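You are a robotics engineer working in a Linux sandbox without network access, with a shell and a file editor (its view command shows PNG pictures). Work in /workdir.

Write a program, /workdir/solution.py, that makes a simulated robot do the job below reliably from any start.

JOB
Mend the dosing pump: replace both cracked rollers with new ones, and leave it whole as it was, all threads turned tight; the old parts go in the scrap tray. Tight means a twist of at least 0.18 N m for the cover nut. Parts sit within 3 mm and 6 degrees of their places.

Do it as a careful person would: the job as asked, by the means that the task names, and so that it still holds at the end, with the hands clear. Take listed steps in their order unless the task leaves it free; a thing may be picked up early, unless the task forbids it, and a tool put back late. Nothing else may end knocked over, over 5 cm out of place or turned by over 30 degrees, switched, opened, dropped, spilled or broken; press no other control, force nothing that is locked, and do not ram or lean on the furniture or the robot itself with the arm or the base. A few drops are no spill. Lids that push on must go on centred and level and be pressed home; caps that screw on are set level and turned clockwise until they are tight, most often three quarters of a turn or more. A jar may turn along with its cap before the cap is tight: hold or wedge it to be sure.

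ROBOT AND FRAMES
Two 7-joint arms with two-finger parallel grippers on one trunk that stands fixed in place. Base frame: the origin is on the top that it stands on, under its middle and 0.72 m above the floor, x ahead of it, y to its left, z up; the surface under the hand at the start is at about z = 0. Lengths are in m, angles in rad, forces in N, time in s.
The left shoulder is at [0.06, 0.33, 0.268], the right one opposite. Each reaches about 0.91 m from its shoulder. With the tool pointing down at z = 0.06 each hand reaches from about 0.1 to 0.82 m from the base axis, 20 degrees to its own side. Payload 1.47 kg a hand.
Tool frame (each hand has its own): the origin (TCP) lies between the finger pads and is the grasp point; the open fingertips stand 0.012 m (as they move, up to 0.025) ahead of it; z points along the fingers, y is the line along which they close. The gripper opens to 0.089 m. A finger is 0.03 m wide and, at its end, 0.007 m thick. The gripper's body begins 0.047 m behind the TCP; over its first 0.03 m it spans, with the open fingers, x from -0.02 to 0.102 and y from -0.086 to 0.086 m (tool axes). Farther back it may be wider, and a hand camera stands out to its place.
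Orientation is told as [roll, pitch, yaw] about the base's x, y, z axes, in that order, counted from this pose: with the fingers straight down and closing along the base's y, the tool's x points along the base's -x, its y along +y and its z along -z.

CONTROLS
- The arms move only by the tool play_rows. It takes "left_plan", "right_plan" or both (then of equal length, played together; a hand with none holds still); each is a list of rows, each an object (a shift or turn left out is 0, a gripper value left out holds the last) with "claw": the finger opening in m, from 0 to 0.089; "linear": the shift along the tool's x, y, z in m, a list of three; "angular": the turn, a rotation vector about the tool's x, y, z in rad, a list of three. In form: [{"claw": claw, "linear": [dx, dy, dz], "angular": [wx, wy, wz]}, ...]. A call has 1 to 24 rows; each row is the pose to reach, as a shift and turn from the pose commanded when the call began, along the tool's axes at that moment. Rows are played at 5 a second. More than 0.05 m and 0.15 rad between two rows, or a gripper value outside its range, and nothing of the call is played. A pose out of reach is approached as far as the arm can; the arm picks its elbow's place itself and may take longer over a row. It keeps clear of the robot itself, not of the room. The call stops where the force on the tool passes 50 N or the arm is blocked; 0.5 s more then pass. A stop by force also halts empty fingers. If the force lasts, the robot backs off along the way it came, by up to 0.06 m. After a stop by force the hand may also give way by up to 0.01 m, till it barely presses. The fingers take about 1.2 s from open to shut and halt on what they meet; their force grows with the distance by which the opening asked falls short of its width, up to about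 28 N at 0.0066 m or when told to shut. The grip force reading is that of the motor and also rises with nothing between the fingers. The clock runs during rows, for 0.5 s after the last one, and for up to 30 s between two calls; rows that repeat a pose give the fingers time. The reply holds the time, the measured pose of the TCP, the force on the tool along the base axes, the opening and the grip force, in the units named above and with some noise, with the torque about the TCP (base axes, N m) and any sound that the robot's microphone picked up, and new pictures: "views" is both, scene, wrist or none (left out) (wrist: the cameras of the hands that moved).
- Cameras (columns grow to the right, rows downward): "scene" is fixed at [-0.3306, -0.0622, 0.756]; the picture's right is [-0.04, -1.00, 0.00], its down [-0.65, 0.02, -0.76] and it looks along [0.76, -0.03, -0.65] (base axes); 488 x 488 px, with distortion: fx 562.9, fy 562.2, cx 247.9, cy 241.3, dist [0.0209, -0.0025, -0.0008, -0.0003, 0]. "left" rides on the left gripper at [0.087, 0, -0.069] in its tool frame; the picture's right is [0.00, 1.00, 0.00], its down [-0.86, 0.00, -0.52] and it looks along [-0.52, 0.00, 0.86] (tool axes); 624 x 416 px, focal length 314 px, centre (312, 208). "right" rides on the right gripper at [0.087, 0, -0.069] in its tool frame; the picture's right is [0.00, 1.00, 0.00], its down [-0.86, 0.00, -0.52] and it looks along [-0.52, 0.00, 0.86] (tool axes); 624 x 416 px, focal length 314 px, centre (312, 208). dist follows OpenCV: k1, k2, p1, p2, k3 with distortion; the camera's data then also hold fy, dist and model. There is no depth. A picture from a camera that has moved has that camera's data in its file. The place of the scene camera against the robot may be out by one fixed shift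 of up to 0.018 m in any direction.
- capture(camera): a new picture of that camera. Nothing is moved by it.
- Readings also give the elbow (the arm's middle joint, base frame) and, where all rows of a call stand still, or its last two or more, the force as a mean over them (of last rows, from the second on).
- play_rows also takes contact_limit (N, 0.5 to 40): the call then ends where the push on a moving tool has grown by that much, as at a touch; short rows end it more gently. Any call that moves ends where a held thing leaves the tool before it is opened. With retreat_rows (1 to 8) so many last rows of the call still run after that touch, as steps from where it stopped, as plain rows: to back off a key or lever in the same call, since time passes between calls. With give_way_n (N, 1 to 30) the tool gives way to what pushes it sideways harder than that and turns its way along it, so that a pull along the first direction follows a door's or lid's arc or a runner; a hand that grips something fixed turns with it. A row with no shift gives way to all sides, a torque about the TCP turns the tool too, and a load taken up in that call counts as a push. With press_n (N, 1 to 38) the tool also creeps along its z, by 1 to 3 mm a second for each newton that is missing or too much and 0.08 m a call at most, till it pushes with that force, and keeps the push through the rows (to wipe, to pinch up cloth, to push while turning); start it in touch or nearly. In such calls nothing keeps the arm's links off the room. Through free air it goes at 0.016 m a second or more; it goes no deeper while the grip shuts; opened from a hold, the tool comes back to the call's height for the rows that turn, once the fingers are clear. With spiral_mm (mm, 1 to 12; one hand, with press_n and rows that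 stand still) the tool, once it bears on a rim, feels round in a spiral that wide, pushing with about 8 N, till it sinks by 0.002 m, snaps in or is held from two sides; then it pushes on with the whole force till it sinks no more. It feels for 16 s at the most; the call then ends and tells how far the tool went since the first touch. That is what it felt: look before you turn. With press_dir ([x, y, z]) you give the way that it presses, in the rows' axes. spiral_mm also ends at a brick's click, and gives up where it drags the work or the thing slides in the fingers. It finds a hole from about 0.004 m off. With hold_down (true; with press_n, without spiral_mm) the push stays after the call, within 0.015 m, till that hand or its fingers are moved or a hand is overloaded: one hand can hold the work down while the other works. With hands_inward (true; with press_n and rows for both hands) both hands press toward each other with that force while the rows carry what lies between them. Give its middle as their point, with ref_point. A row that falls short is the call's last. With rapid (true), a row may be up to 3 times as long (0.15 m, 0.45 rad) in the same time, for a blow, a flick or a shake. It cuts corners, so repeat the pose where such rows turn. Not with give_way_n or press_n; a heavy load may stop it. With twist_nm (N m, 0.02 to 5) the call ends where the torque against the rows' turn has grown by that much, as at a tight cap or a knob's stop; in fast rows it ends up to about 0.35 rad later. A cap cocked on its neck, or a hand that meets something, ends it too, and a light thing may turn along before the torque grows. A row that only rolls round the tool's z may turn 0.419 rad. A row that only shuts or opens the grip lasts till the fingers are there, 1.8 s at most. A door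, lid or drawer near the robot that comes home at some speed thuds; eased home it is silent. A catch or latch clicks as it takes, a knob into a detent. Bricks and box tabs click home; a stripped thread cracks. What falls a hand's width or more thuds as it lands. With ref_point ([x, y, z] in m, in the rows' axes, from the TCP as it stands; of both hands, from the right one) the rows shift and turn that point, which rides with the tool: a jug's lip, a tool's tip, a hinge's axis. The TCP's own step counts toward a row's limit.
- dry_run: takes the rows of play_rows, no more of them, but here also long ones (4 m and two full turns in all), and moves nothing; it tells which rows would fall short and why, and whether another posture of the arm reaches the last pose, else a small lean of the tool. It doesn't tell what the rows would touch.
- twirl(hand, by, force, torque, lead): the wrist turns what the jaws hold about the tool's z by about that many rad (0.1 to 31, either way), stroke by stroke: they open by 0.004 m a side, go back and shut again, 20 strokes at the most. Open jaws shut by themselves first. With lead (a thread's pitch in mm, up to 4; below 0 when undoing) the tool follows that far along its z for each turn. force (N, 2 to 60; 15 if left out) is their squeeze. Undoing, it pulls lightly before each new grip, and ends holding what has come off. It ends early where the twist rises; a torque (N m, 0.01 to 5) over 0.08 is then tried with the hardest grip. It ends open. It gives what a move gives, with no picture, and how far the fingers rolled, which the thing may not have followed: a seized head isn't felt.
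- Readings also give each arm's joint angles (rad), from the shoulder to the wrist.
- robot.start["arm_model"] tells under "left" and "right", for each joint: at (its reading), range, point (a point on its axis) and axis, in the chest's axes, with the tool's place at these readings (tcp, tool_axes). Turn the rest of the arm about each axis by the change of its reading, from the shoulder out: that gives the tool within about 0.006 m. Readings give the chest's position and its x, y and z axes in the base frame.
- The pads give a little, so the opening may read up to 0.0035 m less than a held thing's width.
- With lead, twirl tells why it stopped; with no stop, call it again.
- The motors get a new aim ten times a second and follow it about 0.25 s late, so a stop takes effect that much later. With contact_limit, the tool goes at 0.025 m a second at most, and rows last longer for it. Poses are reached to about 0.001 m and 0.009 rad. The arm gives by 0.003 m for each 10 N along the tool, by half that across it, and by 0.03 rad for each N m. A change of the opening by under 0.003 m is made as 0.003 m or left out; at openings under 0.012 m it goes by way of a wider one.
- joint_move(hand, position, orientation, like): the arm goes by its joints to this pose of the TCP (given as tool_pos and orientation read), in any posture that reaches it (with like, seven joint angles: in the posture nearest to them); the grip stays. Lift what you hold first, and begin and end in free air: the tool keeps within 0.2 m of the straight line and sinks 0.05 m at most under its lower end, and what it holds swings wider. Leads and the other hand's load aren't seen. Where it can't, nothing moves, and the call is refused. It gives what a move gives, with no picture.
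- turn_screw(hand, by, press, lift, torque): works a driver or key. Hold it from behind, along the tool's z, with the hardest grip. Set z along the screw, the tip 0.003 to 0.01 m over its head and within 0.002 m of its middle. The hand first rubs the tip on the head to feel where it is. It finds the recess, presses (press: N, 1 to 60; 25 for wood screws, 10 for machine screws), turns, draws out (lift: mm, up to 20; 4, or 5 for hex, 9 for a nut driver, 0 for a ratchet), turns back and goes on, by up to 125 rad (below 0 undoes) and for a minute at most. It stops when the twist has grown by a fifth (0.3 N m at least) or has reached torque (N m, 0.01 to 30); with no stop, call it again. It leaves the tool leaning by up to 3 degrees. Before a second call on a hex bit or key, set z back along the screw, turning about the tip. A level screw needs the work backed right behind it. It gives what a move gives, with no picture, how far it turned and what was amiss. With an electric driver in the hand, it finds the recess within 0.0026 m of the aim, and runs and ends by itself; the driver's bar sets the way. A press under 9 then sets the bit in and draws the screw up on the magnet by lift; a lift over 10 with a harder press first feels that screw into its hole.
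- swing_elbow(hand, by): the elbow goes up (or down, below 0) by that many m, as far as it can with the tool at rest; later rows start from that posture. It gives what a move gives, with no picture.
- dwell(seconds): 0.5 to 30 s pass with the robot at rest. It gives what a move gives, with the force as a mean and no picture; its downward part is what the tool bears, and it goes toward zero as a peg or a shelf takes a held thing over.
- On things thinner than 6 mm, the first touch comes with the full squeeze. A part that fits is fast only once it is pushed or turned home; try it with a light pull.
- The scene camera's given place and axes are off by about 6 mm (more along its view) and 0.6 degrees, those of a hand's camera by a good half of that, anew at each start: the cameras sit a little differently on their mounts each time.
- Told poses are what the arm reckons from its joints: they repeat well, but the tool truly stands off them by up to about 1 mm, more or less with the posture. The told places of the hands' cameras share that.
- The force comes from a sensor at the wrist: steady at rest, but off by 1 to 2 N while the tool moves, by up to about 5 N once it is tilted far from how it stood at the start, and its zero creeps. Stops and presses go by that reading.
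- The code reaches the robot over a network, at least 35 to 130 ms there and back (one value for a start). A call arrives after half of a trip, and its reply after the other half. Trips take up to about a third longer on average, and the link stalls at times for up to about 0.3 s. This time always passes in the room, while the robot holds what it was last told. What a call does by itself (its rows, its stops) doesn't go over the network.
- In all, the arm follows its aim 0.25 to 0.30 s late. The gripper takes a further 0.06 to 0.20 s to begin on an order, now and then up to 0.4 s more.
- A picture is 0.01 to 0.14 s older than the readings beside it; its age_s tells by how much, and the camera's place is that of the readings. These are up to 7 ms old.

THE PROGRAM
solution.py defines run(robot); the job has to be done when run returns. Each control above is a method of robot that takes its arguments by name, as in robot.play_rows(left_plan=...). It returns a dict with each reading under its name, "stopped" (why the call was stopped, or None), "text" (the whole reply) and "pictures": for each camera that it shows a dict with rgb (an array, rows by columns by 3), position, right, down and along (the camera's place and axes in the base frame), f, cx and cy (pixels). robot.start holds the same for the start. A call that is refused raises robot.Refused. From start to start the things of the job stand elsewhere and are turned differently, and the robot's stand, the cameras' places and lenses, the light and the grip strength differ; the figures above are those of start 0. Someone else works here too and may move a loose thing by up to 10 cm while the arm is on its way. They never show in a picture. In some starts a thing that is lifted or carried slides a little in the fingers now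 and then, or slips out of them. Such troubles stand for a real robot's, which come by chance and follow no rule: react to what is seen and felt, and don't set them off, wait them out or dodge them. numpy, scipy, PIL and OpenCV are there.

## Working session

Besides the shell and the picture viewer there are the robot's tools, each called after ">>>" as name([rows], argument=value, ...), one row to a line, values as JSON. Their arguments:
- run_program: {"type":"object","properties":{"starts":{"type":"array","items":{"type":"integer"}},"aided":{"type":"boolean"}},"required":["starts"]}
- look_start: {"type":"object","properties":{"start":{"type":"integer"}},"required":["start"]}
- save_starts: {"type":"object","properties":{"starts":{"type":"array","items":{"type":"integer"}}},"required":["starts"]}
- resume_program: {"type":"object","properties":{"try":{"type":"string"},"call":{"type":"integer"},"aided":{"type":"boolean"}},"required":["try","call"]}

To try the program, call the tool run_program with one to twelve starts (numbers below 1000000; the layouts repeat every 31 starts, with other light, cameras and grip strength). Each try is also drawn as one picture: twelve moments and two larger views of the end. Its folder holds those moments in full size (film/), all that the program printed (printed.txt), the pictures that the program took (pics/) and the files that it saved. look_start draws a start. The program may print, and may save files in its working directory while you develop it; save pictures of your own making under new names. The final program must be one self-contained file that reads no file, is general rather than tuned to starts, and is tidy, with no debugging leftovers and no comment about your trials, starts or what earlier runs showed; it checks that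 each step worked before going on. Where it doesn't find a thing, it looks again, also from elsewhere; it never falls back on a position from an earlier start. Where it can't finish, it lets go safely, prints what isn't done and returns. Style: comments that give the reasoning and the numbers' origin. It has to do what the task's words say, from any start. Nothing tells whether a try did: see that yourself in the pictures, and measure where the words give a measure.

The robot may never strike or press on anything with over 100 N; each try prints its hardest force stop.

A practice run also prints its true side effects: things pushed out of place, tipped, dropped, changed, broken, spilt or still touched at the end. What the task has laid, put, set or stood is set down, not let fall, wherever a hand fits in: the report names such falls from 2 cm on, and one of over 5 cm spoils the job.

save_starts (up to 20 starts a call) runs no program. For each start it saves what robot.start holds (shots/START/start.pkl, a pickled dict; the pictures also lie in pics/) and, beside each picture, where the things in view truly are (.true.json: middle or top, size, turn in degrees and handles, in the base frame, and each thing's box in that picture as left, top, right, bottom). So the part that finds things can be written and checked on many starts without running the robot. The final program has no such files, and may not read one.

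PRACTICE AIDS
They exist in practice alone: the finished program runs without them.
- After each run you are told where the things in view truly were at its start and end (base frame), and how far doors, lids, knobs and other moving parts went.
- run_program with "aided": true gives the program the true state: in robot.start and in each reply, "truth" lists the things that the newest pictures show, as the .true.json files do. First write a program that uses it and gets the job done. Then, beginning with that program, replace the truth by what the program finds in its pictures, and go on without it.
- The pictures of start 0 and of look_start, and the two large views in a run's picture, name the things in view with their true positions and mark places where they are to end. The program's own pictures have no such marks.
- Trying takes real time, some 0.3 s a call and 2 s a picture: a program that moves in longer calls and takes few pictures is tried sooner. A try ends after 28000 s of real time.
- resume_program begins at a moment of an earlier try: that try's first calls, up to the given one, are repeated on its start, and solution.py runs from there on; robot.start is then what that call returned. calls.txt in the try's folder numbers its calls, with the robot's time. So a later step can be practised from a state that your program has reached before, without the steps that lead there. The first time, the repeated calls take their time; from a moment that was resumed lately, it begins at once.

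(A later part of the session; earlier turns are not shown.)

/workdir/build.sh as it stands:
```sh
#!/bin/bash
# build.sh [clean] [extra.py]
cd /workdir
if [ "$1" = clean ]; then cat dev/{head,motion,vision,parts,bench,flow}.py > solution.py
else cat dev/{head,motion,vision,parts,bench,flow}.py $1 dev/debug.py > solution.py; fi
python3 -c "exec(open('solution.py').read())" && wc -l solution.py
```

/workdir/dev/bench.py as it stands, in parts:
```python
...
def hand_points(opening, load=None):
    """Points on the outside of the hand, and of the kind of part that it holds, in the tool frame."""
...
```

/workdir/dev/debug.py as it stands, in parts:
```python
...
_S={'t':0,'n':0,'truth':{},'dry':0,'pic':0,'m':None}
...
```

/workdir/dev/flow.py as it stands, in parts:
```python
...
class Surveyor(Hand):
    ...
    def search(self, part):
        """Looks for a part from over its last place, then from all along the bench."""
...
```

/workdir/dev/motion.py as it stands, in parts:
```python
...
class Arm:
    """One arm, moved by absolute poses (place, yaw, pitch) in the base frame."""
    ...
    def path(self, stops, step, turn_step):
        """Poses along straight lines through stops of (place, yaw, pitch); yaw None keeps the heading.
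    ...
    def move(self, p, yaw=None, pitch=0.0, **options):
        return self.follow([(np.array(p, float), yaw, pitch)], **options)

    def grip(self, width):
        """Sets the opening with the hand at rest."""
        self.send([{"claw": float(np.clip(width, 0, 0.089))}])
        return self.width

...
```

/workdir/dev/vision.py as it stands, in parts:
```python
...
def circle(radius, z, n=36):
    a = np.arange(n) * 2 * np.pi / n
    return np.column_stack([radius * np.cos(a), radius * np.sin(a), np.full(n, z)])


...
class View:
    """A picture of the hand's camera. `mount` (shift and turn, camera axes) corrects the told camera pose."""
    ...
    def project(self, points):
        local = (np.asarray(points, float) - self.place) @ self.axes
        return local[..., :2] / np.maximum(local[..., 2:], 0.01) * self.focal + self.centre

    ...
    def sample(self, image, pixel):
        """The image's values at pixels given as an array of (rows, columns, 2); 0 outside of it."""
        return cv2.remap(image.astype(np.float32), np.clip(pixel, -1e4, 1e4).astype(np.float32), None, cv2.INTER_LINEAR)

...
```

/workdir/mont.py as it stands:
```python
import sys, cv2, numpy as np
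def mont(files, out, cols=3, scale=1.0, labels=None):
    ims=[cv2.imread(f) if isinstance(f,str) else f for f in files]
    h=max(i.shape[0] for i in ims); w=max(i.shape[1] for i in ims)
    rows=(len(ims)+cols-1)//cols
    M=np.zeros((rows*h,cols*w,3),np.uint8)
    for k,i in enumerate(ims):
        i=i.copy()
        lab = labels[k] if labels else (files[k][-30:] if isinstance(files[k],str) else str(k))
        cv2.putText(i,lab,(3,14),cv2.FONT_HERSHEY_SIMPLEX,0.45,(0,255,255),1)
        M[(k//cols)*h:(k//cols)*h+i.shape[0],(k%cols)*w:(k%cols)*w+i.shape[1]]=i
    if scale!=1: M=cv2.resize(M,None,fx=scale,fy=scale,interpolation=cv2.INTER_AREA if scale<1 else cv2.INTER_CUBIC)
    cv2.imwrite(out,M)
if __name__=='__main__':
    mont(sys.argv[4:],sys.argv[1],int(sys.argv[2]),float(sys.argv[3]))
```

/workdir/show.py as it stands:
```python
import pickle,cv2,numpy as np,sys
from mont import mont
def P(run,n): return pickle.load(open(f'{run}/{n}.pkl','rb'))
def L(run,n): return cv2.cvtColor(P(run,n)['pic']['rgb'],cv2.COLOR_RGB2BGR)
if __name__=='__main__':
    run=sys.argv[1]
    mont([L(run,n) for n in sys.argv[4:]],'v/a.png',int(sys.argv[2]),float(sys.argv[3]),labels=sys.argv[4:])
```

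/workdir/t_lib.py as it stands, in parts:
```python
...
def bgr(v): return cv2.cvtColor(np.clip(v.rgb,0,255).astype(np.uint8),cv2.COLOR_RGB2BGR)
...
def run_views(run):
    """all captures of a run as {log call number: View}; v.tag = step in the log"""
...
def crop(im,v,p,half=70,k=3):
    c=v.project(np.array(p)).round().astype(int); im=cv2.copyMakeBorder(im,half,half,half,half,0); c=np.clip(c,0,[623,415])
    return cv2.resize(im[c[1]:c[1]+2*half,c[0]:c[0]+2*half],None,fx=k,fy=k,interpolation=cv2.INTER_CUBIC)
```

```bash
cd /workdir; for r in 022_start122 022_start109; do grep -n -B9 -A6 "left the tool" runs/$r/log.txt | cut -c1-280; echo; done; grep -l "left the tool" runs/*/log.txt; grep -h "check_grip" runs/02[23]*/log.txt | awk '{print}' | python3 -c "
import sys,re
for l in sys.stdin:
    m=re.search(r'check_grip (\[.*?\]) (\S+) err (\[.*?\]) tilt (\d+)',l)
    if m:
        e=eval(m.group(3))
        if max(map(abs,e))>1.5 or int(m.group(4))>2: print(l.strip())
"
```

```text
59-[128 228s]   roll -> (-2.5, 'z', 143.6, 'F', [-0.1, 0.4, 0.0], 'T', (0.01), 'w', 0.0255)
60-[130 231s] lay_aside nut
61-[130 231s]   free_spots -> [([290.0, -115.0], 0), ([10.0, -160.0], 0), ([280.0, -85.0], 0)]
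62-[131 231s]   dry 12 : row 7, 8, 9, 10, 11, 12 (row 7: the arm would meet the other arm; short by 0.029 m and 0.576 rad; another posture of the arm reaches the last pose)
63-[132 231s]   dry 12 : row 6, 7, 8, 9, 10, 11, 12 (row 6: the arm would meet the other arm; short by 0.01 m and 0.227 rad; another posture of the arm reaches the last pose)
64-[133 231s]   dry 13 : row 6, 7, 8, 9, 10, 11, 12, 13 (row 6: the arm would meet the other arm; short by 0.002 m and 0.052 rad; another posture of the arm reaches the last pose)
65-[134 231s]   dry 14 : row 7, 8, 9, 10, 11, 12, 13, 14 (row 7: the arm would meet the other arm; short by 0.017 m and 0.436 rad; another posture of the arm reaches the last pose)
66-[135 231s]   dry 14 : row 7, 8, 9, 10, 11, 12, 13, 14 (row 7: the arm would meet the other arm; short by 0.022 m and 0.628 rad; another posture of the arm reaches the last pose)
67-[136 231s]   dry 15 : row 7, 8, 9, 10, 11, 12, 13, 14, 15 (row 7: the arm would meet the other arm; short by 0.015 m and 0.471 rad; another posture of the arm reaches the last pose)
68:[138 236s]    play_rows {} stopped in row 15 (left hand): the held thing left the tool; the commanded pose is now the measured one ['heard: thud'] p [286.4, -255.4, 54.8] F [-0.1, -0.1, 0.2] w 0.0
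69-[138 236s]  FAIL lay_aside the nut slipped out of the fingers
70-Trying again: the nut slipped out of the fingers
71-[138 236s] search nut
72-[141 243s]   approach -> ([286.0, -254.0, 260.0], 0, 0.45, 'q', [0.7, 1.0, 1.1, 0.7, -0.5, 1.8, -1.7])
73-[142 243s]   pic {"p": [0.2863, -0.2541, 0.2604], "o": [-0.005, 0.447, 0.0], "w": 0.0399}
74-[142 243s]   recognise -> (True, [259.9, -261.3, 21.0], 'err [-1.1, 0.7, -10.0] tilt 90 dyaw -15')

205-[256 445s] pick_up cover
206-[258 449s]   approach -> ([300.0, -486.0, 86.0], -120, 0.0, 'q', [-0.3, -0.5, -0.3, 2.8, -0.2, 0.8, -1.5])
207-[259 449s]   pic {"p": [0.2993, -0.4858, 0.1287], "o": [0.003, 0.004, -2.096], "w": 0.0307}
208-[259 449s]   recognise -> (True, [299.5, -485.5, 74.0], 'err [-0.5, -0.5, 0.0] tilt 0 dyaw -0')
209-[261 452s]   lower -> (-2.2, 'F', [-0.3, 0.0, 0.2])
210-[262 452s]   pic {"p": [0.2992, -0.4855, 0.0838], "o": [0.003, 0.003, -2.098], "w": 0.0307}
211-[262 452s]   seen shows [0.1, -0.5, 0.0] 0.88 err [-0.5, -0.5, 0.0] tilt 0 dyaw -0
212-[263 454s]   close_on -> ([0.2, 0.0, 10.0], 'err [-0.5, -0.5, 0.0] tilt 0 dyaw -0', 0.012)
213-[264 455s] put_in cover
214:[266 457s]    play_rows {} stopped in row 9 (right hand): the held thing left the tool; the commanded pose is now the measured one ['heard: thud'] p [330.2, -380.3, 235.8] F [-0.5, 0.0, 0.1] w 0.0
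215-[266 457s]  FAIL put_in the cover slipped out of the fingers
216-Trying again: the cover slipped out of the fingers
217-[266 457s] search cover
218-[269 465s]   approach -> ([335.0, -381.0, 260.0], 0, 0.45, 'q', [-1.6, -0.9, 1.1, 2.2, 0.4, 1.8, 2.3])
219-[270 465s]   pic {"p": [0.3358, -0.3815, 0.2603], "o": [-0.004, 0.454, 0.004], "w": 0.04}
220-[270 465s]   recognise -> (True, [301.5, -504.1, 74.0], 'err [-0.5, -1.1, 0.0] tilt 0 dyaw -0')

runs/022_start109/log.txt
runs/022_start122/log.txt
runs/023_start135/log.txt
[284 487s]   seen check_grip [2.8, -1.5, 0.0] 0.55 err [0.3, -0.0, 2.7] tilt 0 dyaw 34
[206 379s]   seen check_grip [0.1, 1.8, 0.0] 0.67 err [-0.3, 0.3, -0.6] tilt 14 dyaw -14
[186 344s]   seen check_grip [0.0, 0.4, 0.0] 1.0 err [-0.3, 1.9, -0.4] tilt 0 dyaw -24
[230 402s]   seen check_grip [0.3, 0.1, 0.0] 0.91 err [-0.1, 2.0, 0.3] tilt 0 dyaw -45
[348 578s]   seen check_grip [-0.3, 1.0, 0.0] 0.62 err [-0.3, 1.8, -0.6] tilt 0 dyaw 15
[223 387s]   seen check_grip [-0.3, 2.4, 0.0] 0.89 err [0.3, 1.4, -3.9] tilt 0 dyaw 83
[286 497s]   seen check_grip [-1.2, 0.2, 0.0] 0.5 err [-1.6, -0.7, -0.4] tilt 0 dyaw -15
[302 518s]   seen check_grip [-0.4, 0.8, 0.0] 0.75 err [-1.1, 1.8, -0.3] tilt 0 dyaw 23
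```

```bash
cd /workdir; cat t_lib.py pv.py; cat dev/e6.py; sed -n 130,145p runs/022_start122/calls.txt | cut -c1-250
```

```text
import sys,pickle,os,glob,json
import numpy as np
src=''.join(open(f'dev/{n}.py').read() for n in ['head','motion','vision','parts','bench'] if os.path.exists(f'dev/{n}.py'))
exec(src)
from show import P
from mont import mont
def bgr(v): return cv2.cvtColor(np.clip(v.rgb,0,255).astype(np.uint8),cv2.COLOR_RGB2BGR)
def draw(im,v,pts,col=(0,255,255)):
    h=cv2.convexHull((v.project(pts)*16).astype(np.int32)); cv2.polylines(im,[h],True,col,1,cv2.LINE_AA,4)
def load_pic(f):
    d=json.load(open(f[:-4]+'.json')); d['rgb']=cv2.cvtColor(cv2.imread(f),cv2.COLOR_BGR2RGB); return d
def run_meta(run):
    L=open('runs/%s/log.txt'%run).read().split('\n')
    l=[x for x in L if 'measure_pump ->' in x][0]
    t=eval(l.split('->')[1].replace('np.float64',''))
    return Pump(np.array(t[0])/1000,t[1]),np.array(t[5]),np.array(t[7],np.float32),t[8]
def run_views(run):
    """all captures of a run as {log call number: View}; v.tag = step in the log"""
    pump,mount,gains,side=run_meta(run)
    L=[];tag=''
    for x in open('runs/%s/log.txt'%run):
        if '   pic {' in x: L.append((int(x[1:].split()[0]),json.loads(x.split('pic ')[1]),tag))
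        elif x.startswith('[') and x.split('] ')[1][0]!=' ': tag=x.split('] ')[1].strip()
    fs=[f for f in sorted(glob.glob('runs/%s/pics/*.png'%run),key=lambda f:int(f.split('/')[-1].split('_')[0])) if '/000_' not in f]
    assert len(fs)==len(L),(len(fs),len(L))
    out={}
    for f,(n,l,tag) in zip(fs,L):
        ax=tool_axes(l['o'][2],l['o'][1],l['o'][0]); d=load_pic(f); own=side in f
        v=View(d,gains if own else white_balance(d),mount*own,[np.array(l['p'])+b@ax.T for b in finger_bodies(l['w'])]); v.pos,v.tool,v.w,v.tag,v.own,v.yaw=np.array(l['p']),ax,l['w'],tag,own,l['o'][2]; out[n]=v
    return pump,out
def crop(im,v,p,half=70,k=3):
    c=v.project(np.array(p)).round().astype(int); im=cv2.copyMakeBorder(im,half,half,half,half,0); c=np.clip(c,0,[623,415])
    return cv2.resize(im[c[1]:c[1]+2*half,c[0]:c[0]+2*half],None,fx=k,fy=k,interpolation=cv2.INTER_CUBIC)
# pv.py run n1,n2,... cols scale : pictures by log call number
from t_lib import *
pump,V=run_views(glob.glob('runs/'+sys.argv[1])[0][5:])
a=sys.argv[2].split('-')
ns=[n for n in V if int(a[0])<=n<=int(a[1])] if len(a)==2 else [int(x) for x in sys.argv[2].split(',')]
mont([bgr(V[n]) for n in ns],'v/a.png',int(sys.argv[3]),float(sys.argv[4]),labels=['%d %s'%(n,V[n].tag) for n in ns])
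def run(robot):
    robot.start.setdefault('arm_model',{'left':{'point':[[0.06,0.33,0]]},'right':{'point':[[0.06,-0.33,0]]}})
    m=Mechanic(robot); a=m.arm
    m.pump=Pump([0.1614,-0.1505],-1.576)
    top=np.array([0.076,-0.254,0.027])
    a.move(at(a.pos,0.2))
    for pitch in (-0.7,-0.55,-0.4,-0.25,0.7,0.95,1.15):
        res=[]
        for deg in range(0,360,10):
            yaw=np.radians(deg)
            for shift in (0,-0.006,0.006,-0.012,0.012):
                pose=grip_pose(NEW_ROLLER,top+[0,0,0.003],yaw,pitch,shift)
                known,_,trunk=m.room([(pose[0],tool_axes(yaw,pitch))],0.026)
                if known[0]>-0.001: res.append((trunk[0],known[0],deg,shift,pose))
        for tr,kn,deg,shift,pose in sorted(res,key=lambda r:-r[0])[:5]:
            b=backed(pose,0.05)
            stops=[(at(b[0],0.2),pose[1],pitch),b,pose]
            poses=a.path(stops,0.3,1.5)
            t=robot.dry_run(left_plan=a.rows_to(poses))['text']
            t=re.sub(r'the arm would meet the|of the arm reaches the last pose|reaches the last pose from here|with the tool turned','',t[26:])
            print(pitch,deg,'sh',shift,'trunk %.0f known %.0f'%(1000*tr,1000*kn),len(poses),t[:150].replace('\n',' '))
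130 230.7 s play_rows
131 231.1 s dry_run
132 231.2 s dry_run
133 231.5 s dry_run
134 231.7 s dry_run
135 231.9 s dry_run
136 232.1 s dry_run
137 232.3 s dry_run
138 235.9 s play_rows
139 236.0 s dry_run
140 241.6 s play_rows
141 243.4 s play_rows
142 243.5 s capture
143 245.7 s swing_elbow
144 245.9 s dry_run
145 251.3 s play_rows
```

```bash
cd /workdir; cat > t5.py <<'E'
from t_lib import *
pump,V=run_views('022_start122')
ims=[]
for n in [n for n in V if 140<n<175][:6]:
    v=V[n]; im=bgr(v); im=np.clip((im/255.)**0.55*255,0,255).astype(np.uint8)
    ims.append(crop(im,v,[0.261,-0.262,0.016],55,4)); print(n,v.pos,v.tag)
mont(ims,'v/a.png',3,1)
E
python3 t5.py; cat mont.py; cat shots/2/pics/000_left.true.json | head -c 1500
```

```text
142 [ 0.2863 -0.2541  0.2604] search nut
147 [ 0.2596 -0.2612  0.0763] pick_up nut
150 [ 0.2596 -0.2616  0.2598] search nut
155 [ 0.2593 -0.2614  0.0769] search nut
158 [ 0.2589 -0.2613  0.2605] search nut
161 [0.2293 0.0011 0.3595] search nut
import sys, cv2, numpy as np
def mont(files, out, cols=3, scale=1.0, labels=None):
    ims=[cv2.imread(f) if isinstance(f,str) else f for f in files]
    h=max(i.shape[0] for i in ims); w=max(i.shape[1] for i in ims)
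    rows=(len(ims)+cols-1)//cols
    M=np.zeros((rows*h,cols*w,3),np.uint8)
    for k,i in enumerate(ims):
        i=i.copy()
        lab = labels[k] if labels else (files[k][-30:] if isinstance(files[k],str) else str(k))
        cv2.putText(i,lab,(3,14),cv2.FONT_HERSHEY_SIMPLEX,0.45,(0,255,255),1)
        M[(k//cols)*h:(k//cols)*h+i.shape[0],(k%cols)*w:(k%cols)*w+i.shape[1]]=i
    if scale!=1: M=cv2.resize(M,None,fx=scale,fy=scale,interpolation=cv2.INTER_AREA if scale<1 else cv2.INTER_CUBIC)
    cv2.imwrite(out,M)
if __name__=='__main__':
    mont(sys.argv[4:],sys.argv[1],int(sys.argv[2]),float(sys.argv[3]))
{"time_s": 0.0, "things": [{"name": "pump tube", "centre": [0.26, -0.15, 0.063], "size": [0.08, 0.103, 0.024], "yaw": -90.0, "tilt": 0, "foot_top_z": [0.051, 0.075], "box": [64, 0, 132, 32]}, {"name": "roller", "centre": [0.179, -0.009, 0.015], "size": [0.018, 0.018, 0.024], "yaw": 63.0, "tilt": 0, "foot_top_z": [0.003, 0.027]}, {"name": "roller", "centre": [0.24, 0.106, 0.015], "size": [0.018, 0.018, 0.024], "yaw": -109.0, "tilt": 0, "foot_top_z": [0.003, 0.027]}, {"name": "rotor bar", "centre": [0.272, -0.15, 0.082], "size": [0.06, 0.02, 0.01], "yaw": -90.0, "tilt": 0, "foot_top_z": [0.077, 0.087]}, {"name": "pump cover", "centre": [0.262, -0.15, 0.088], "size": [0.148, 0.126, 0.074], "yaw": -90.0, "tilt": 0, "foot_top_z": [0.051, 0.125], "box": [0, 0, 158, 50]}, {"name": "rotor cap", "centre": [0.272, -0.15, 0.094], "size": [0.018, 0.018, 0.013], "yaw": -90.0, "tilt": 0, "foot_top_z": [0.088, 0.101]}, {"name": "cover nut", "centre": [0.262, -0.088, 0.118], "size": [0.026, 0.026, 0.018], "yaw": -90.0, "tilt": 0, "foot_top_z": [0.109, 0.127]}, {"name": "cover nut", "centre": [0.262, -0.212, 0.118], "size": [0.026, 0.026, 0.018], "yaw": -90.0, "tilt": 0, "foot_top_z":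 [0.109, 0.127]}, {"name": "cracked roller", "centre": [0.272, -0.171, 0.065], "size": [0.018, 0.018, 0.024], "yaw": -90.0, "tilt": 0, "foot_top_z": [0.053, 0.077]}, {"name": "scrap", "top": [0.255, 0.24, 0.007], "size": [0.114, 0.144], "yaw": -90.0}, {"name": "leaflet", "centre": [0.553, -0.011, 0.133], "size": 
```

View /workdir/v/a.png

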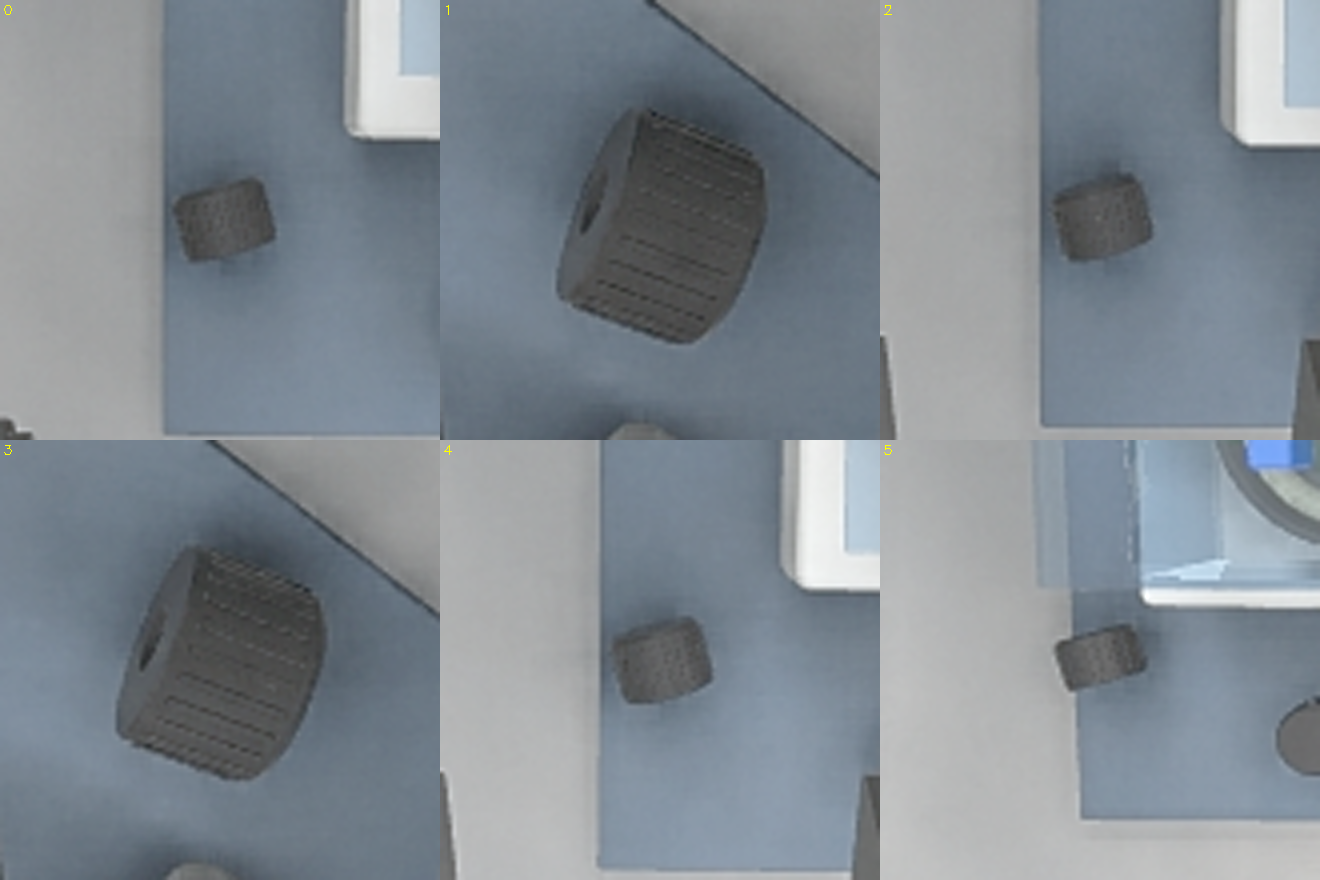

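```bash
cd /workdir; cp -r dev dev_023; cat > dev/e7.py <<'E'
import pickle,os
def run(robot):
    L,R=Arm(robot,'left'),Arm(robot,'right'); _S['m']=type('M',(),{'arm':L})
    print(os.getcwd(), os.path.exists('/workdir/dev/e7.py'))
    L.move([0.36,0.0,0.33],yaw=0.0)
    R.move([0.36,-0.30,0.42],yaw=np.pi/2,pitch=-1.03)
    out=[]
    for yaw,w in ((np.pi/2,0.027),(np.pi/2,0.045),(0,0.027),(-np.pi/2,0.018),(-np.pi/2,0.08)):
        L.move([0.36,0.0,0.33],yaw=yaw,claw=w); L.grip(w)
        p=robot.capture(camera='right')['pictures']['right']
        out.append((p,L.pos,L.axes,L.width))
    pickle.dump(out,open('hand.pkl','wb'))
GUARD_N,GUARD_S=60,300
E
./build.sh dev/e7.py
```

```text
1555 solution.py
```

>>> run_program(starts=[2])

```text
start 2: the program ran to its end; ended at 30 s after 19 calls; force stops 0; side effects: none; picture: runs/024_start2/film.png
truly, at the start (base frame, m): pump tube middle [0.26, -0.15, 0.063], turned -90.0 degrees; roller middle [0.179, -0.009, 0.015], turned 63.0 degrees; roller middle [0.24, 0.106, 0.015], turned -109.0 degrees; rotor bar middle [0.272, -0.15, 0.082], turned -90.0 degrees; pump cover middle [0.262, -0.15, 0.088], turned -90.0 degrees; rotor cap middle [0.272, -0.15, 0.094], turned -90.0 degrees; cover nut middle [0.262, -0.088, 0.118], turned -90.0 degrees; cover nut middle [0.262, -0.212, 0.118], turned -90.0 degrees; cracked roller middle [0.272, -0.171, 0.065], turned -90.0 degrees; scrap top [0.255, 0.24, 0.007], turned -90.0 degrees; leaflet middle [0.553, -0.011, 0.133], turned -87.0 degrees; scrap screen middle [0.348, -0.442, 0.017], turned 1.0 degrees; scrap tray middle [0.255, 0.24, 0.018], turned -90.0 degrees
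truly, at the end (base frame, m): pump tube middle [0.26, -0.15, 0.063], turned -90.0 degrees; roller middle [0.179, -0.009, 0.015], turned 63.0 degrees; roller middle [0.24, 0.106, 0.015], turned -109.0 degrees; rotor bar middle [0.272, -0.15, 0.082], turned -90.0 degrees; pump cover middle [0.262, -0.15, 0.088], turned -90.0 degrees; rotor cap middle [0.272, -0.15, 0.094], turned -90.0 degrees; cover nut middle [0.262, -0.088, 0.118], turned -90.0 degrees; cover nut middle [0.262, -0.212, 0.118], turned -90.0 degrees; cracked roller middle [0.272, -0.171, 0.065], turned -90.0 degrees; scrap top [0.255, 0.24, 0.007], turned -90.0 degrees; leaflet middle [0.553, -0.011, 0.133], turned -87.0 degrees; scrap tray middle [0.255, 0.24, 0.018], turned -90.0 degrees
/workdir/runs/024_start2 True
calls 19 dry 0 robot 30 s wall 16 s
```

```bash
cd /workdir; cat > t6.py <<'E'
from t_lib import *
out=pickle.load(open('runs/024_start2/hand.pkl','rb'))
ims=[]
for p,pos,ax,w in out:
    v=View(p,np.ones(3,np.float32),np.zeros(6))
    # rectify onto the tool plane facing the camera
    d=ax.T@(pos-v.place); k=1 if abs(d[0])>abs(d[1]) else 0
    a=np.arange(-0.13,0.13,0.0005); b=np.arange(-0.26,0.04,0.0005)
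    A,B=np.meshgrid(a,b); P3=np.zeros(A.shape+(3,)); P3[...,k]=A; P3[...,2]=B
    im=v.sample(v.rgb,v.project(pos+P3@ax.T)); im=cv2.cvtColor(np.clip((im/255)**.6*255,0,255).astype(np.uint8),cv2.COLOR_RGB2BGR)
    for x in np.arange(-0.12,0.13,0.02): cv2.line(im,(int((x+.13)/.0005),0),(int((x+.13)/.0005),600),(0,160,0) if abs(x)>1e-6 else (255,0,0),1)
    for z in np.arange(-0.26,0.04,0.02): cv2.line(im,(0,int((z+.26)/.0005)),(520,int((z+.26)/.0005)),(0,160,0) if abs(z)>1e-6 else (255,0,0),1)
    for q in hand_points(w): cv2.circle(im,(int((q[k]+.13)/.0005),int((q[2]+.26)/.0005)),2,(0,0,255),-1)
    ims.append(im); print(w,np.round(d,3))
mont([ims[0],ims[2],ims[3]],'v/a.png',3,1)
E
python3 t6.py
```

```text
0.0264 [-0.405  0.     0.053]
0.0445 [-0.405  0.     0.053]
0.0264 [0.001 0.405 0.051]
0.0176 [ 0.405 -0.001  0.052]
0.0795 [ 0.405 -0.001  0.052]
```

View /workdir/v/a.png

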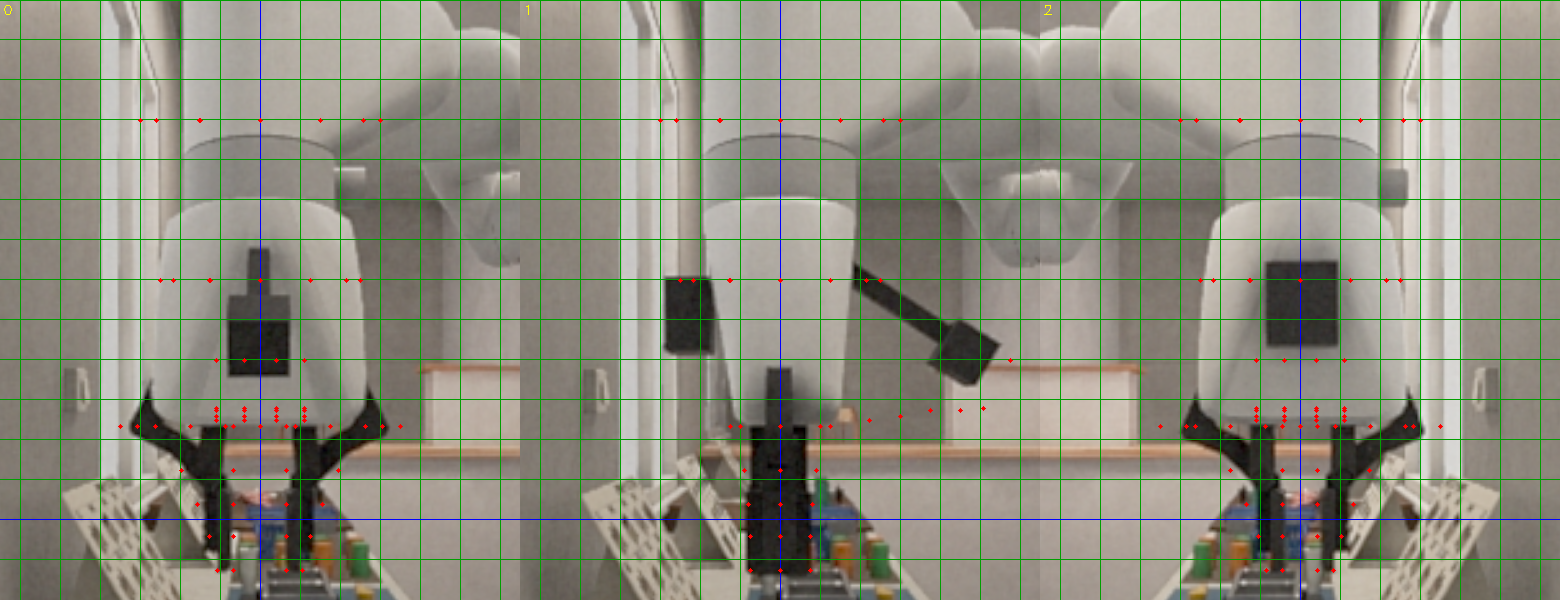

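```bash
cd /workdir; awk '/pick_up new roller/{f=1} f' runs/023_start153/log.txt | grep -v "pic {\|lower ->\|seen \|close_on" | sed 's/another posture of the arm reaches the last pose/AP/; s/the arm would meet the//' | cut -c1-170 | head -125
```

```text
[195 346s] pick_up new roller
[196 346s]   dry 8 : row 8 (row 8:  robot's body; short by 0.014 m and 0.0 rad; no clear posture reaches the last pose from here; it does with the tool turned by
[197 346s]   dry 9 : row 4, 5, 6, 7, 8, 9 (row 4:  robot's body; short by 0.004 m and 0.035 rad; no clear posture reaches the last pose from here)
[198 346s]   dry 9 : row 4, 5, 6, 7, 8, 9 (row 4:  robot's body; short by 0.012 m and 0.105 rad; no clear posture reaches the last pose from here)
[199 346s]   dry 9 : row 6, 7, 8, 9 (row 6:  robot's body; short by 0.055 m and 0.541 rad; AP)
[200 346s]   dry 9 : row 4, 5, 6, 7, 8, 9 (row 4:  robot's body; short by 0.011 m and 0.087 rad; no clear posture reaches the last pose from here)
[201 346s]   dry 8 : row 8 (row 8:  robot's body; short by 0.014 m and 0.0 rad; no clear posture reaches the last pose from here; it does with the tool turned by
[203 351s]   approach -> ([46.0, -74.0, 36.0], 60, -0.55, 'q', [1.3, 0.5, 0.5, 1.9, -0.4, 1.4, -0.1])
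[204 351s]   recognise -> (True, [56.2, -55.7, 24.0], 'err [-0.8, 0.3, 0.0] tilt 0 dyaw -90')
[209 357s] lay_aside new roller
[209 357s]   free_spots -> [([285.0, -145.0], 0), ([265.0, -170.0], 0), ([265.0, -120.0], 0)]
[210 357s]   dry 10 : row 4, 5, 6, 7, 8, 9, 10 (row 4:  other arm; short by 0.067 m and 0.175 rad; AP)
[211 357s]   dry 10 : row 4, 5, 6, 7, 8, 9, 10 (row 4:  other arm; short by 0.07 m and 0.279 rad; AP)
[212 357s]   dry 10 : row 4, 5, 6, 7, 8, 9, 10 (row 4:  other arm; short by 0.073 m and 0.279 rad; AP)
[213 357s]   dry 10 : row 4, 5, 6, 7, 8, 9, 10 (row 4:  other arm; short by 0.068 m and 0.279 rad; AP)
[214 357s]   dry 10 : row 4, 5, 6, 7, 8, 9, 10 (row 4:  other arm; short by 0.074 m and 0.384 rad; AP)
[215 357s]   dry 10 : row 4, 5, 6, 7, 8, 9, 10 (row 4:  other arm; short by 0.081 m and 0.401 rad; AP)
[216 357s]   dry 13 : row 4, 5, 6, 7, 8, 9, 10, 11, 12, 13 (row 4:  other arm; short by 0.033 m and 0.419 rad; AP)
[217 357s]   dry 10 : row 4, 5, 6, 7, 8, 9, 10 (row 4:  other arm; short by 0.074 m and 0.192 rad; AP)
[218 357s]   dry 10 : row 4, 5, 6, 7, 8, 9, 10 (row 4:  other arm; short by 0.068 m and 0.087 rad; AP)
[219 357s]   dry 13 : row 4, 5, 6, 7, 8, 9, 10, 11, 12, 13 (row 4:  other arm; short by 0.034 m and 0.401 rad; AP)
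[220 357s]   dry 10 : row 4, 5, 6, 7, 8, 9, 10 (row 4:  other arm; short by 0.082 m and 0.506 rad; AP)
[221 357s]   dry 10 : row 4, 5, 6, 7, 8, 9, 10 (row 4:  other arm; short by 0.08 m and 0.279 rad; AP)
[222 357s]   dry 10 : row 4, 5, 6, 7, 8, 9, 10 (row 4:  other arm; short by 0.083 m and 0.384 rad; AP)
[223 357s]   dry 10 : row 4, 5, 6, 7, 8, 9, 10 (row 4:  other arm; short by 0.072 m and 0.384 rad; AP)
[224 357s]   dry 12 : row 4, 5, 6, 7, 8, 9, 10, 11, 12 (row 4:  other arm; short by 0.042 m and 0.454 rad; AP)
[225 357s]   dry 11 : row 4, 5, 6, 7, 8, 9, 10, 11 (row 4:  other arm; short by 0.074 m and 0.419 rad; AP)
[226 357s]   dry 13 : row 4, 5, 6, 7, 8, 9, 10, 11, 12, 13 (row 4:  other arm; short by 0.039 m and 0.419 rad; AP)
[227 357s]   dry 11 : row 4, 5, 6, 7, 8, 9, 10, 11 (row 4:  other arm; short by 0.058 m and 0.262 rad; AP)
[228 357s]   dry 12 : row 4, 5, 6, 7, 8, 9, 10, 11, 12 (row 4:  other arm; short by 0.044 m and 0.454 rad; AP)
[229 357s]   dry 11 : row 4, 5, 6, 7, 8, 9, 10, 11 (row 4:  other arm; short by 0.063 m and 0.349 rad; AP)
[230 357s]   dry 10 : row 4, 5, 6, 7, 8, 9, 10 (row 4:  other arm; short by 0.074 m and 0.489 rad; AP)
[231 357s]   dry 10 : row 4, 5, 6, 7, 8, 9, 10 (row 4:  other arm; short by 0.086 m and 0.506 rad; AP)
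[232 357s]   dry 11 : row 4, 5, 6, 7, 8, 9, 10, 11 (row 4:  other arm; short by 0.059 m and 0.419 rad; AP)
[233 357s]   dry 13 : row 4, 5, 6, 7, 8, 9, 10, 11, 12, 13 (row 4:  other arm; short by 0.044 m and 0.471 rad; AP)
[234 357s]   dry 13 : row 5, 6, 7, 8, 9, 10, 11, 12, 13 (row 5:  other arm; short by 0.052 m and 0.454 rad; AP)
[235 357s]   dry 12 : row 4, 5, 6, 7, 8, 9, 10, 11, 12 (row 4:  other arm; short by 0.043 m and 0.401 rad; AP)
[236 357s]   dry 12 : row 4, 5, 6, 7, 8, 9, 10, 11, 12 (row 4:  other arm; short by 0.058 m and 0.401 rad; AP)
[237 357s]   dry 11 : row 4, 5, 6, 7, 8, 9, 10, 11 (row 4:  other arm; short by 0.066 m and 0.436 rad; AP)
[238 357s]   dry 12 : row 4, 5, 6, 7, 8, 9, 10, 11, 12 (row 4:  other arm; short by 0.053 m and 0.489 rad; AP)
[239 357s]   dry 14 : row 4, 5, 6, 7, 8, 9, 10 (row 4:  other arm; short by 0.033 m and 0.419 rad; AP)
[240 357s]   dry 14 : row 4, 5, 6, 7, 8, 9, 10 (row 4:  other arm; short by 0.04 m and 0.436 rad; AP)
[241 357s]   dry 15 : row 4, 5, 6, 7, 8, 9, 10, 11 (row 4:  other arm; short by 0.041 m and 0.367 rad; AP)
[244 383s]   approach -> ([336.0, -190.0, 33.0], -80, -0.55, 'q', [0.8, 0.5, 0.4, 2.2, 0.9, 0.0, 1.9])
[245 385s]    play_rows {'contact_limit': 3} stopped in row 6 (left hand): the force on the tool changed by as much as w [] p [335.5, -187.5, 33.0] F [1.1, -2.4, 2.5] w 0
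[247 387s] pick_up new roller
[250 398s]   approach -> ([339.0, -208.0, 37.0], 30, 0.0, 'q', [0.7, 0.7, 0.5, 1.6, -0.4, 1.0, -1.3])
[251 398s]   recognise -> (True, [337.3, -207.0, 24.0], 'err [-0.7, -0.0, -0.0] tilt 0 dyaw 90')
[256 404s] put_in new roller
[258 408s]   approach -> ([171.0, -129.0, 90.0], 90, 0.0, 'q', [0.8, 0.2, 0.5, 2.2, -0.1, 0.8, -0.2])
[260 410s]    play_rows {'contact_limit': 4} stopped in row 4 (left hand): the force on the tool changed by as much as w [] p [171.8, -130.3, 120.8] F [-0.1, -1.0, 0.0] w
[264 415s] pick_up new roller
[265 415s]   dry 8 : row 5, 6, 7, 8 (row 5:  robot's body; short by 0.067 m and 0.192 rad; AP)
[267 420s]   approach -> ([10.0, 108.0, 37.0], 130, 0.0, 'q', [1.2, -0.8, 0.7, 3.0, 0.7, 0.9, 0.5])
[268 420s]   recognise -> (True, [10.3, 108.9, 24.0], 'err [-0.7, -0.1, -0.0] tilt 0 dyaw 5')
[273 426s] put_in new roller
[275 430s]   approach -> ([171.0, -170.0, 89.0], 90, 0.0, 'q', [1.1, 0.3, 0.3, 2.0, -0.1, 0.9, -0.2])
[277 433s]    play_rows {'contact_limit': 4} stopped in row 9 (left hand): the force on the tool changed by as much as w [] p [172.2, -169.2, 89.7] F [0.7, 0.3, 0.9] w 0.
[280 436s] pick_up rotor bar
[282 441s]   approach -> ([275.0, -266.0, 30.0], 180, 0.0, 'q', [1.2, 0.7, 0.1, 1.5, -0.1, 1.0, 1.3])
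[283 441s]   recognise -> (True, [273.8, -264.6, 13.0], 'err [-0.2, 0.4, 0.0] tilt 0 dyaw -0')
[288 447s] put_in rotor bar
[290 452s]   approach -> ([171.0, -150.0, 103.0], 90, 0.0, 'q', [1.0, 0.2, 0.4, 2.1, -0.1, 0.9, -0.1])
[292 453s]    play_rows {'contact_limit': 4} stopped in row 6 (left hand): the force on the tool changed by as much as w [] p [171.8, -149.9, 113.0] F [0.1, 0.3, 1.0] w 0
[293 454s]    play_rows {'contact_limit': 6} stopped in row 3 (left hand): the force on the tool changed by as much as w [] p [171.7, -149.8, 113.0] F [1.5, 0.9, 1.0] w 0
[294 458s]    play_rows {'press_n': 6, 'spiral_mm': 4} stopped in row 5 (left hand): it sank and bears again, or is held from two sides; the commanded pose is now the mea
[297 460s] pick_up rotor cap
[299 464s]   approach -> ([15.0, -160.0, 27.0], 50, 0.0, 'q', [1.2, 0.3, 0.5, 2.1, -0.2, 0.7, -0.4])
[300 464s]   recognise -> (True, [14.5, -160.0, 13.0], 'err [-0.5, 0.0, -0.0] tilt 0 dyaw -0')
[305 469s] put_in rotor cap
[306 469s]   dry 8 : row 4, 5 (row 4:  other arm; short by 0.005 m and 0.017 rad; AP)
[307 469s]   dry 9 : row 5, 6, 7, 8 (row 5:  other arm; short by 0.068 m and 0.279 rad; AP)
[308 469s]   dry 10 : row 5, 6, 7, 8 (row 5:  other arm; short by 0.064 m and 0.227 rad; AP)
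[309 469s]   dry 10 : row 5, 6, 7, 8 (row 5:  other arm; short by 0.061 m and 0.209 rad; AP)
[310 469s]   dry 11 : row 5, 6, 7, 8, 9 (row 5:  other arm; short by 0.07 m and 0.192 rad; AP)
[311 469s]   dry 13 : row 5, 6, 7, 8, 9, 10 (row 5:  other arm; short by 0.02 m and 0.506 rad; AP)
[312 469s]   dry 13 : row 5, 6, 7, 8, 9, 10 (row 5:  other arm; short by 0.036 m and 0.559 rad; AP)
[313 469s]   dry 13 : row 4, 5, 6, 7, 8, 9, 10 (row 4:  other arm; short by 0.011 m and 0.122 rad; AP)
[314 469s]   dry 15 : row 5, 6, 7, 8, 9, 10, 11 (row 5:  other arm; short by 0.061 m and 0.209 rad; AP)
[315 469s]   dry 16 : row 5, 6, 7, 8, 9, 10, 11 (row 5:  other arm; short by 0.07 m and 0.192 rad; AP)
[315 469s]  FAIL put_in the left arm has no way there
Trying again: the left arm has no way there
[315 469s] lay_aside rotor cap
[315 469s]   free_spots -> [([285.0, -145.0], 0), ([15.0, -160.0], 0), ([-15.0, -165.0], 0)]
[317 472s]   approach -> ([15.0, -160.0, 27.0], 60, 0.0, 'q', [1.2, 0.4, 0.4, 2.1, -0.3, 0.7, -0.2])
[318 474s]    play_rows {'contact_limit': 3} stopped in row 6 (left hand): the force on the tool changed by as much as w [] p [14.8, -160.6, 26.9] F [-0.1, -0.3, 1.1] w 0
[320 476s] pick_up rotor cap
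[322 479s]   approach -> ([15.0, -161.0, 27.0], 50, 0.0, 'q', [1.2, 0.3, 0.5, 2.1, -0.2, 0.7, -0.4])
[323 479s]   recognise -> (True, [14.3, -160.3, 13.0], 'err [0.3, -0.3, -0.0] tilt 0 dyaw -0')
[328 484s] put_in rotor cap
[329 484s]   dry 8 : row 4 (row 4:  other arm; short by 0.004 m and 0.017 rad; AP)
[330 484s]   dry 9 : row 5, 6, 7, 8 (row 5:  other arm; short by 0.068 m and 0.279 rad; AP)
[331 484s]   dry 10 : row 5, 6, 7, 8 (row 5:  other arm; short by 0.062 m and 0.209 rad; AP)
[332 484s]   dry 10 : row 5, 6, 7, 8 (row 5:  other arm; short by 0.061 m and 0.209 rad; AP)
[333 484s]   dry 11 : row 5, 6, 7, 8, 9 (row 5:  other arm; short by 0.069 m and 0.192 rad; AP)
[334 484s]   dry 13 : row 5, 6, 7, 8, 9, 10 (row 5:  other arm; short by 0.02 m and 0.506 rad; AP)
[335 484s]   dry 13 : row 5, 6, 7, 8, 9, 10 (row 5:  other arm; short by 0.036 m and 0.559 rad; AP)
[336 484s]   dry 13 : row 4, 5, 6, 7, 8, 9, 10 (row 4:  other arm; short by 0.01 m and 0.105 rad; AP)
[337 484s]   dry 15 : row 5, 6, 7, 8, 9, 10, 11 (row 5:  other arm; short by 0.061 m and 0.209 rad; AP)
[338 484s]   dry 16 : row 5, 6, 7, 8, 9, 10, 11 (row 5:  other arm; short by 0.07 m and 0.192 rad; AP)
[338 484s]  FAIL put_in the left arm has no way there
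Trying again: the left arm has no way there
[338 484s] lay_aside rotor cap
[338 484s]   free_spots -> [([285.0, -145.0], 0), ([15.0, -160.0], 0), ([-15.0, -165.0], 0)]
[340 487s]   approach -> ([15.0, -159.0, 27.0], 60, 0.0, 'q', [1.2, 0.4, 0.4, 2.1, -0.2, 0.7, -0.3])
[341 489s]    play_rows {'contact_limit': 3} stopped in row 6 (left hand): the force on the tool changed by as much as w [] p [16.0, -159.8, 27.1] F [-0.2, -0.3, 0.9] w 0
[343 492s] pick_up rotor cap
[345 494s]   approach -> ([16.0, -160.0, 27.0], 50, 0.0, 'q', [1.2, 0.3, 0.5, 2.1, -0.2, 0.7, -0.4])
[346 494s]   recognise -> (True, [15.5, -159.6, 13.0], 'err [0.5, -0.6, 0.0] tilt 0 dyaw -0')
[351 500s] put_in rotor cap
[352 500s]   dry 8 : row 4 (row 4:  other arm; short by 0.004 m and 0.017 rad; AP)
[353 500s]   dry 9 : row 5, 6, 7 (row 5:  other arm; short by 0.066 m and 0.279 rad; AP)
[354 500s]   dry 10 : row 5, 6, 7, 8 (row 5:  other arm; short by 0.062 m and 0.209 rad; AP)
[355 500s]   dry 10 : row 5 (row 5:  other arm; short by 0.059 m and 0.209 rad; AP)
[357 502s]    play_rows {} None ['left hand out of reach, approached as far as the arm can: row 8 (row 8:  other arm; short by 0.012 m and 0.035 rad)'] p [100.8, -157.8, 
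[357 502s]  FAIL put_in the left arm cannot get to [ 0.171 -0.15   0.135]
Trying again: the left arm cannot get to [ 0.171 -0.15   0.135]
[357 502s] lay_aside rotor cap
[357 502s]   free_spots -> [([285.0, -145.0], 0), ([15.0, -160.0], 0), ([-15.0, -165.0], 0)]
[359 505s]   approach -> ([15.0, -160.0, 27.0], 60, 0.0, 'q', [1.2, 0.4, 0.4, 2.1, -0.3, 0.7, -0.2])
[360 507s]    play_rows {'contact_limit': 3} stopped in row 6 (left hand): the force on the tool changed by as much as w [] p [14.9, -160.4, 26.8] F [-0.2, -0.3, 0.7] w 0
[362 510s] pick_up rotor cap
[364 512s]   approach -> ([15.0, -160.0, 27.0], 50, 0.0, 'q', [1.2, 0.3, 0.5, 2.1, -0.2, 0.7, -0.4])
[365 512s]   recognise -> (True, [14.5, -160.0, 13.0], 'err [-0.5, 0.0, 0.0] tilt 0 dyaw -0')
[370 518s] put_in rotor cap
```

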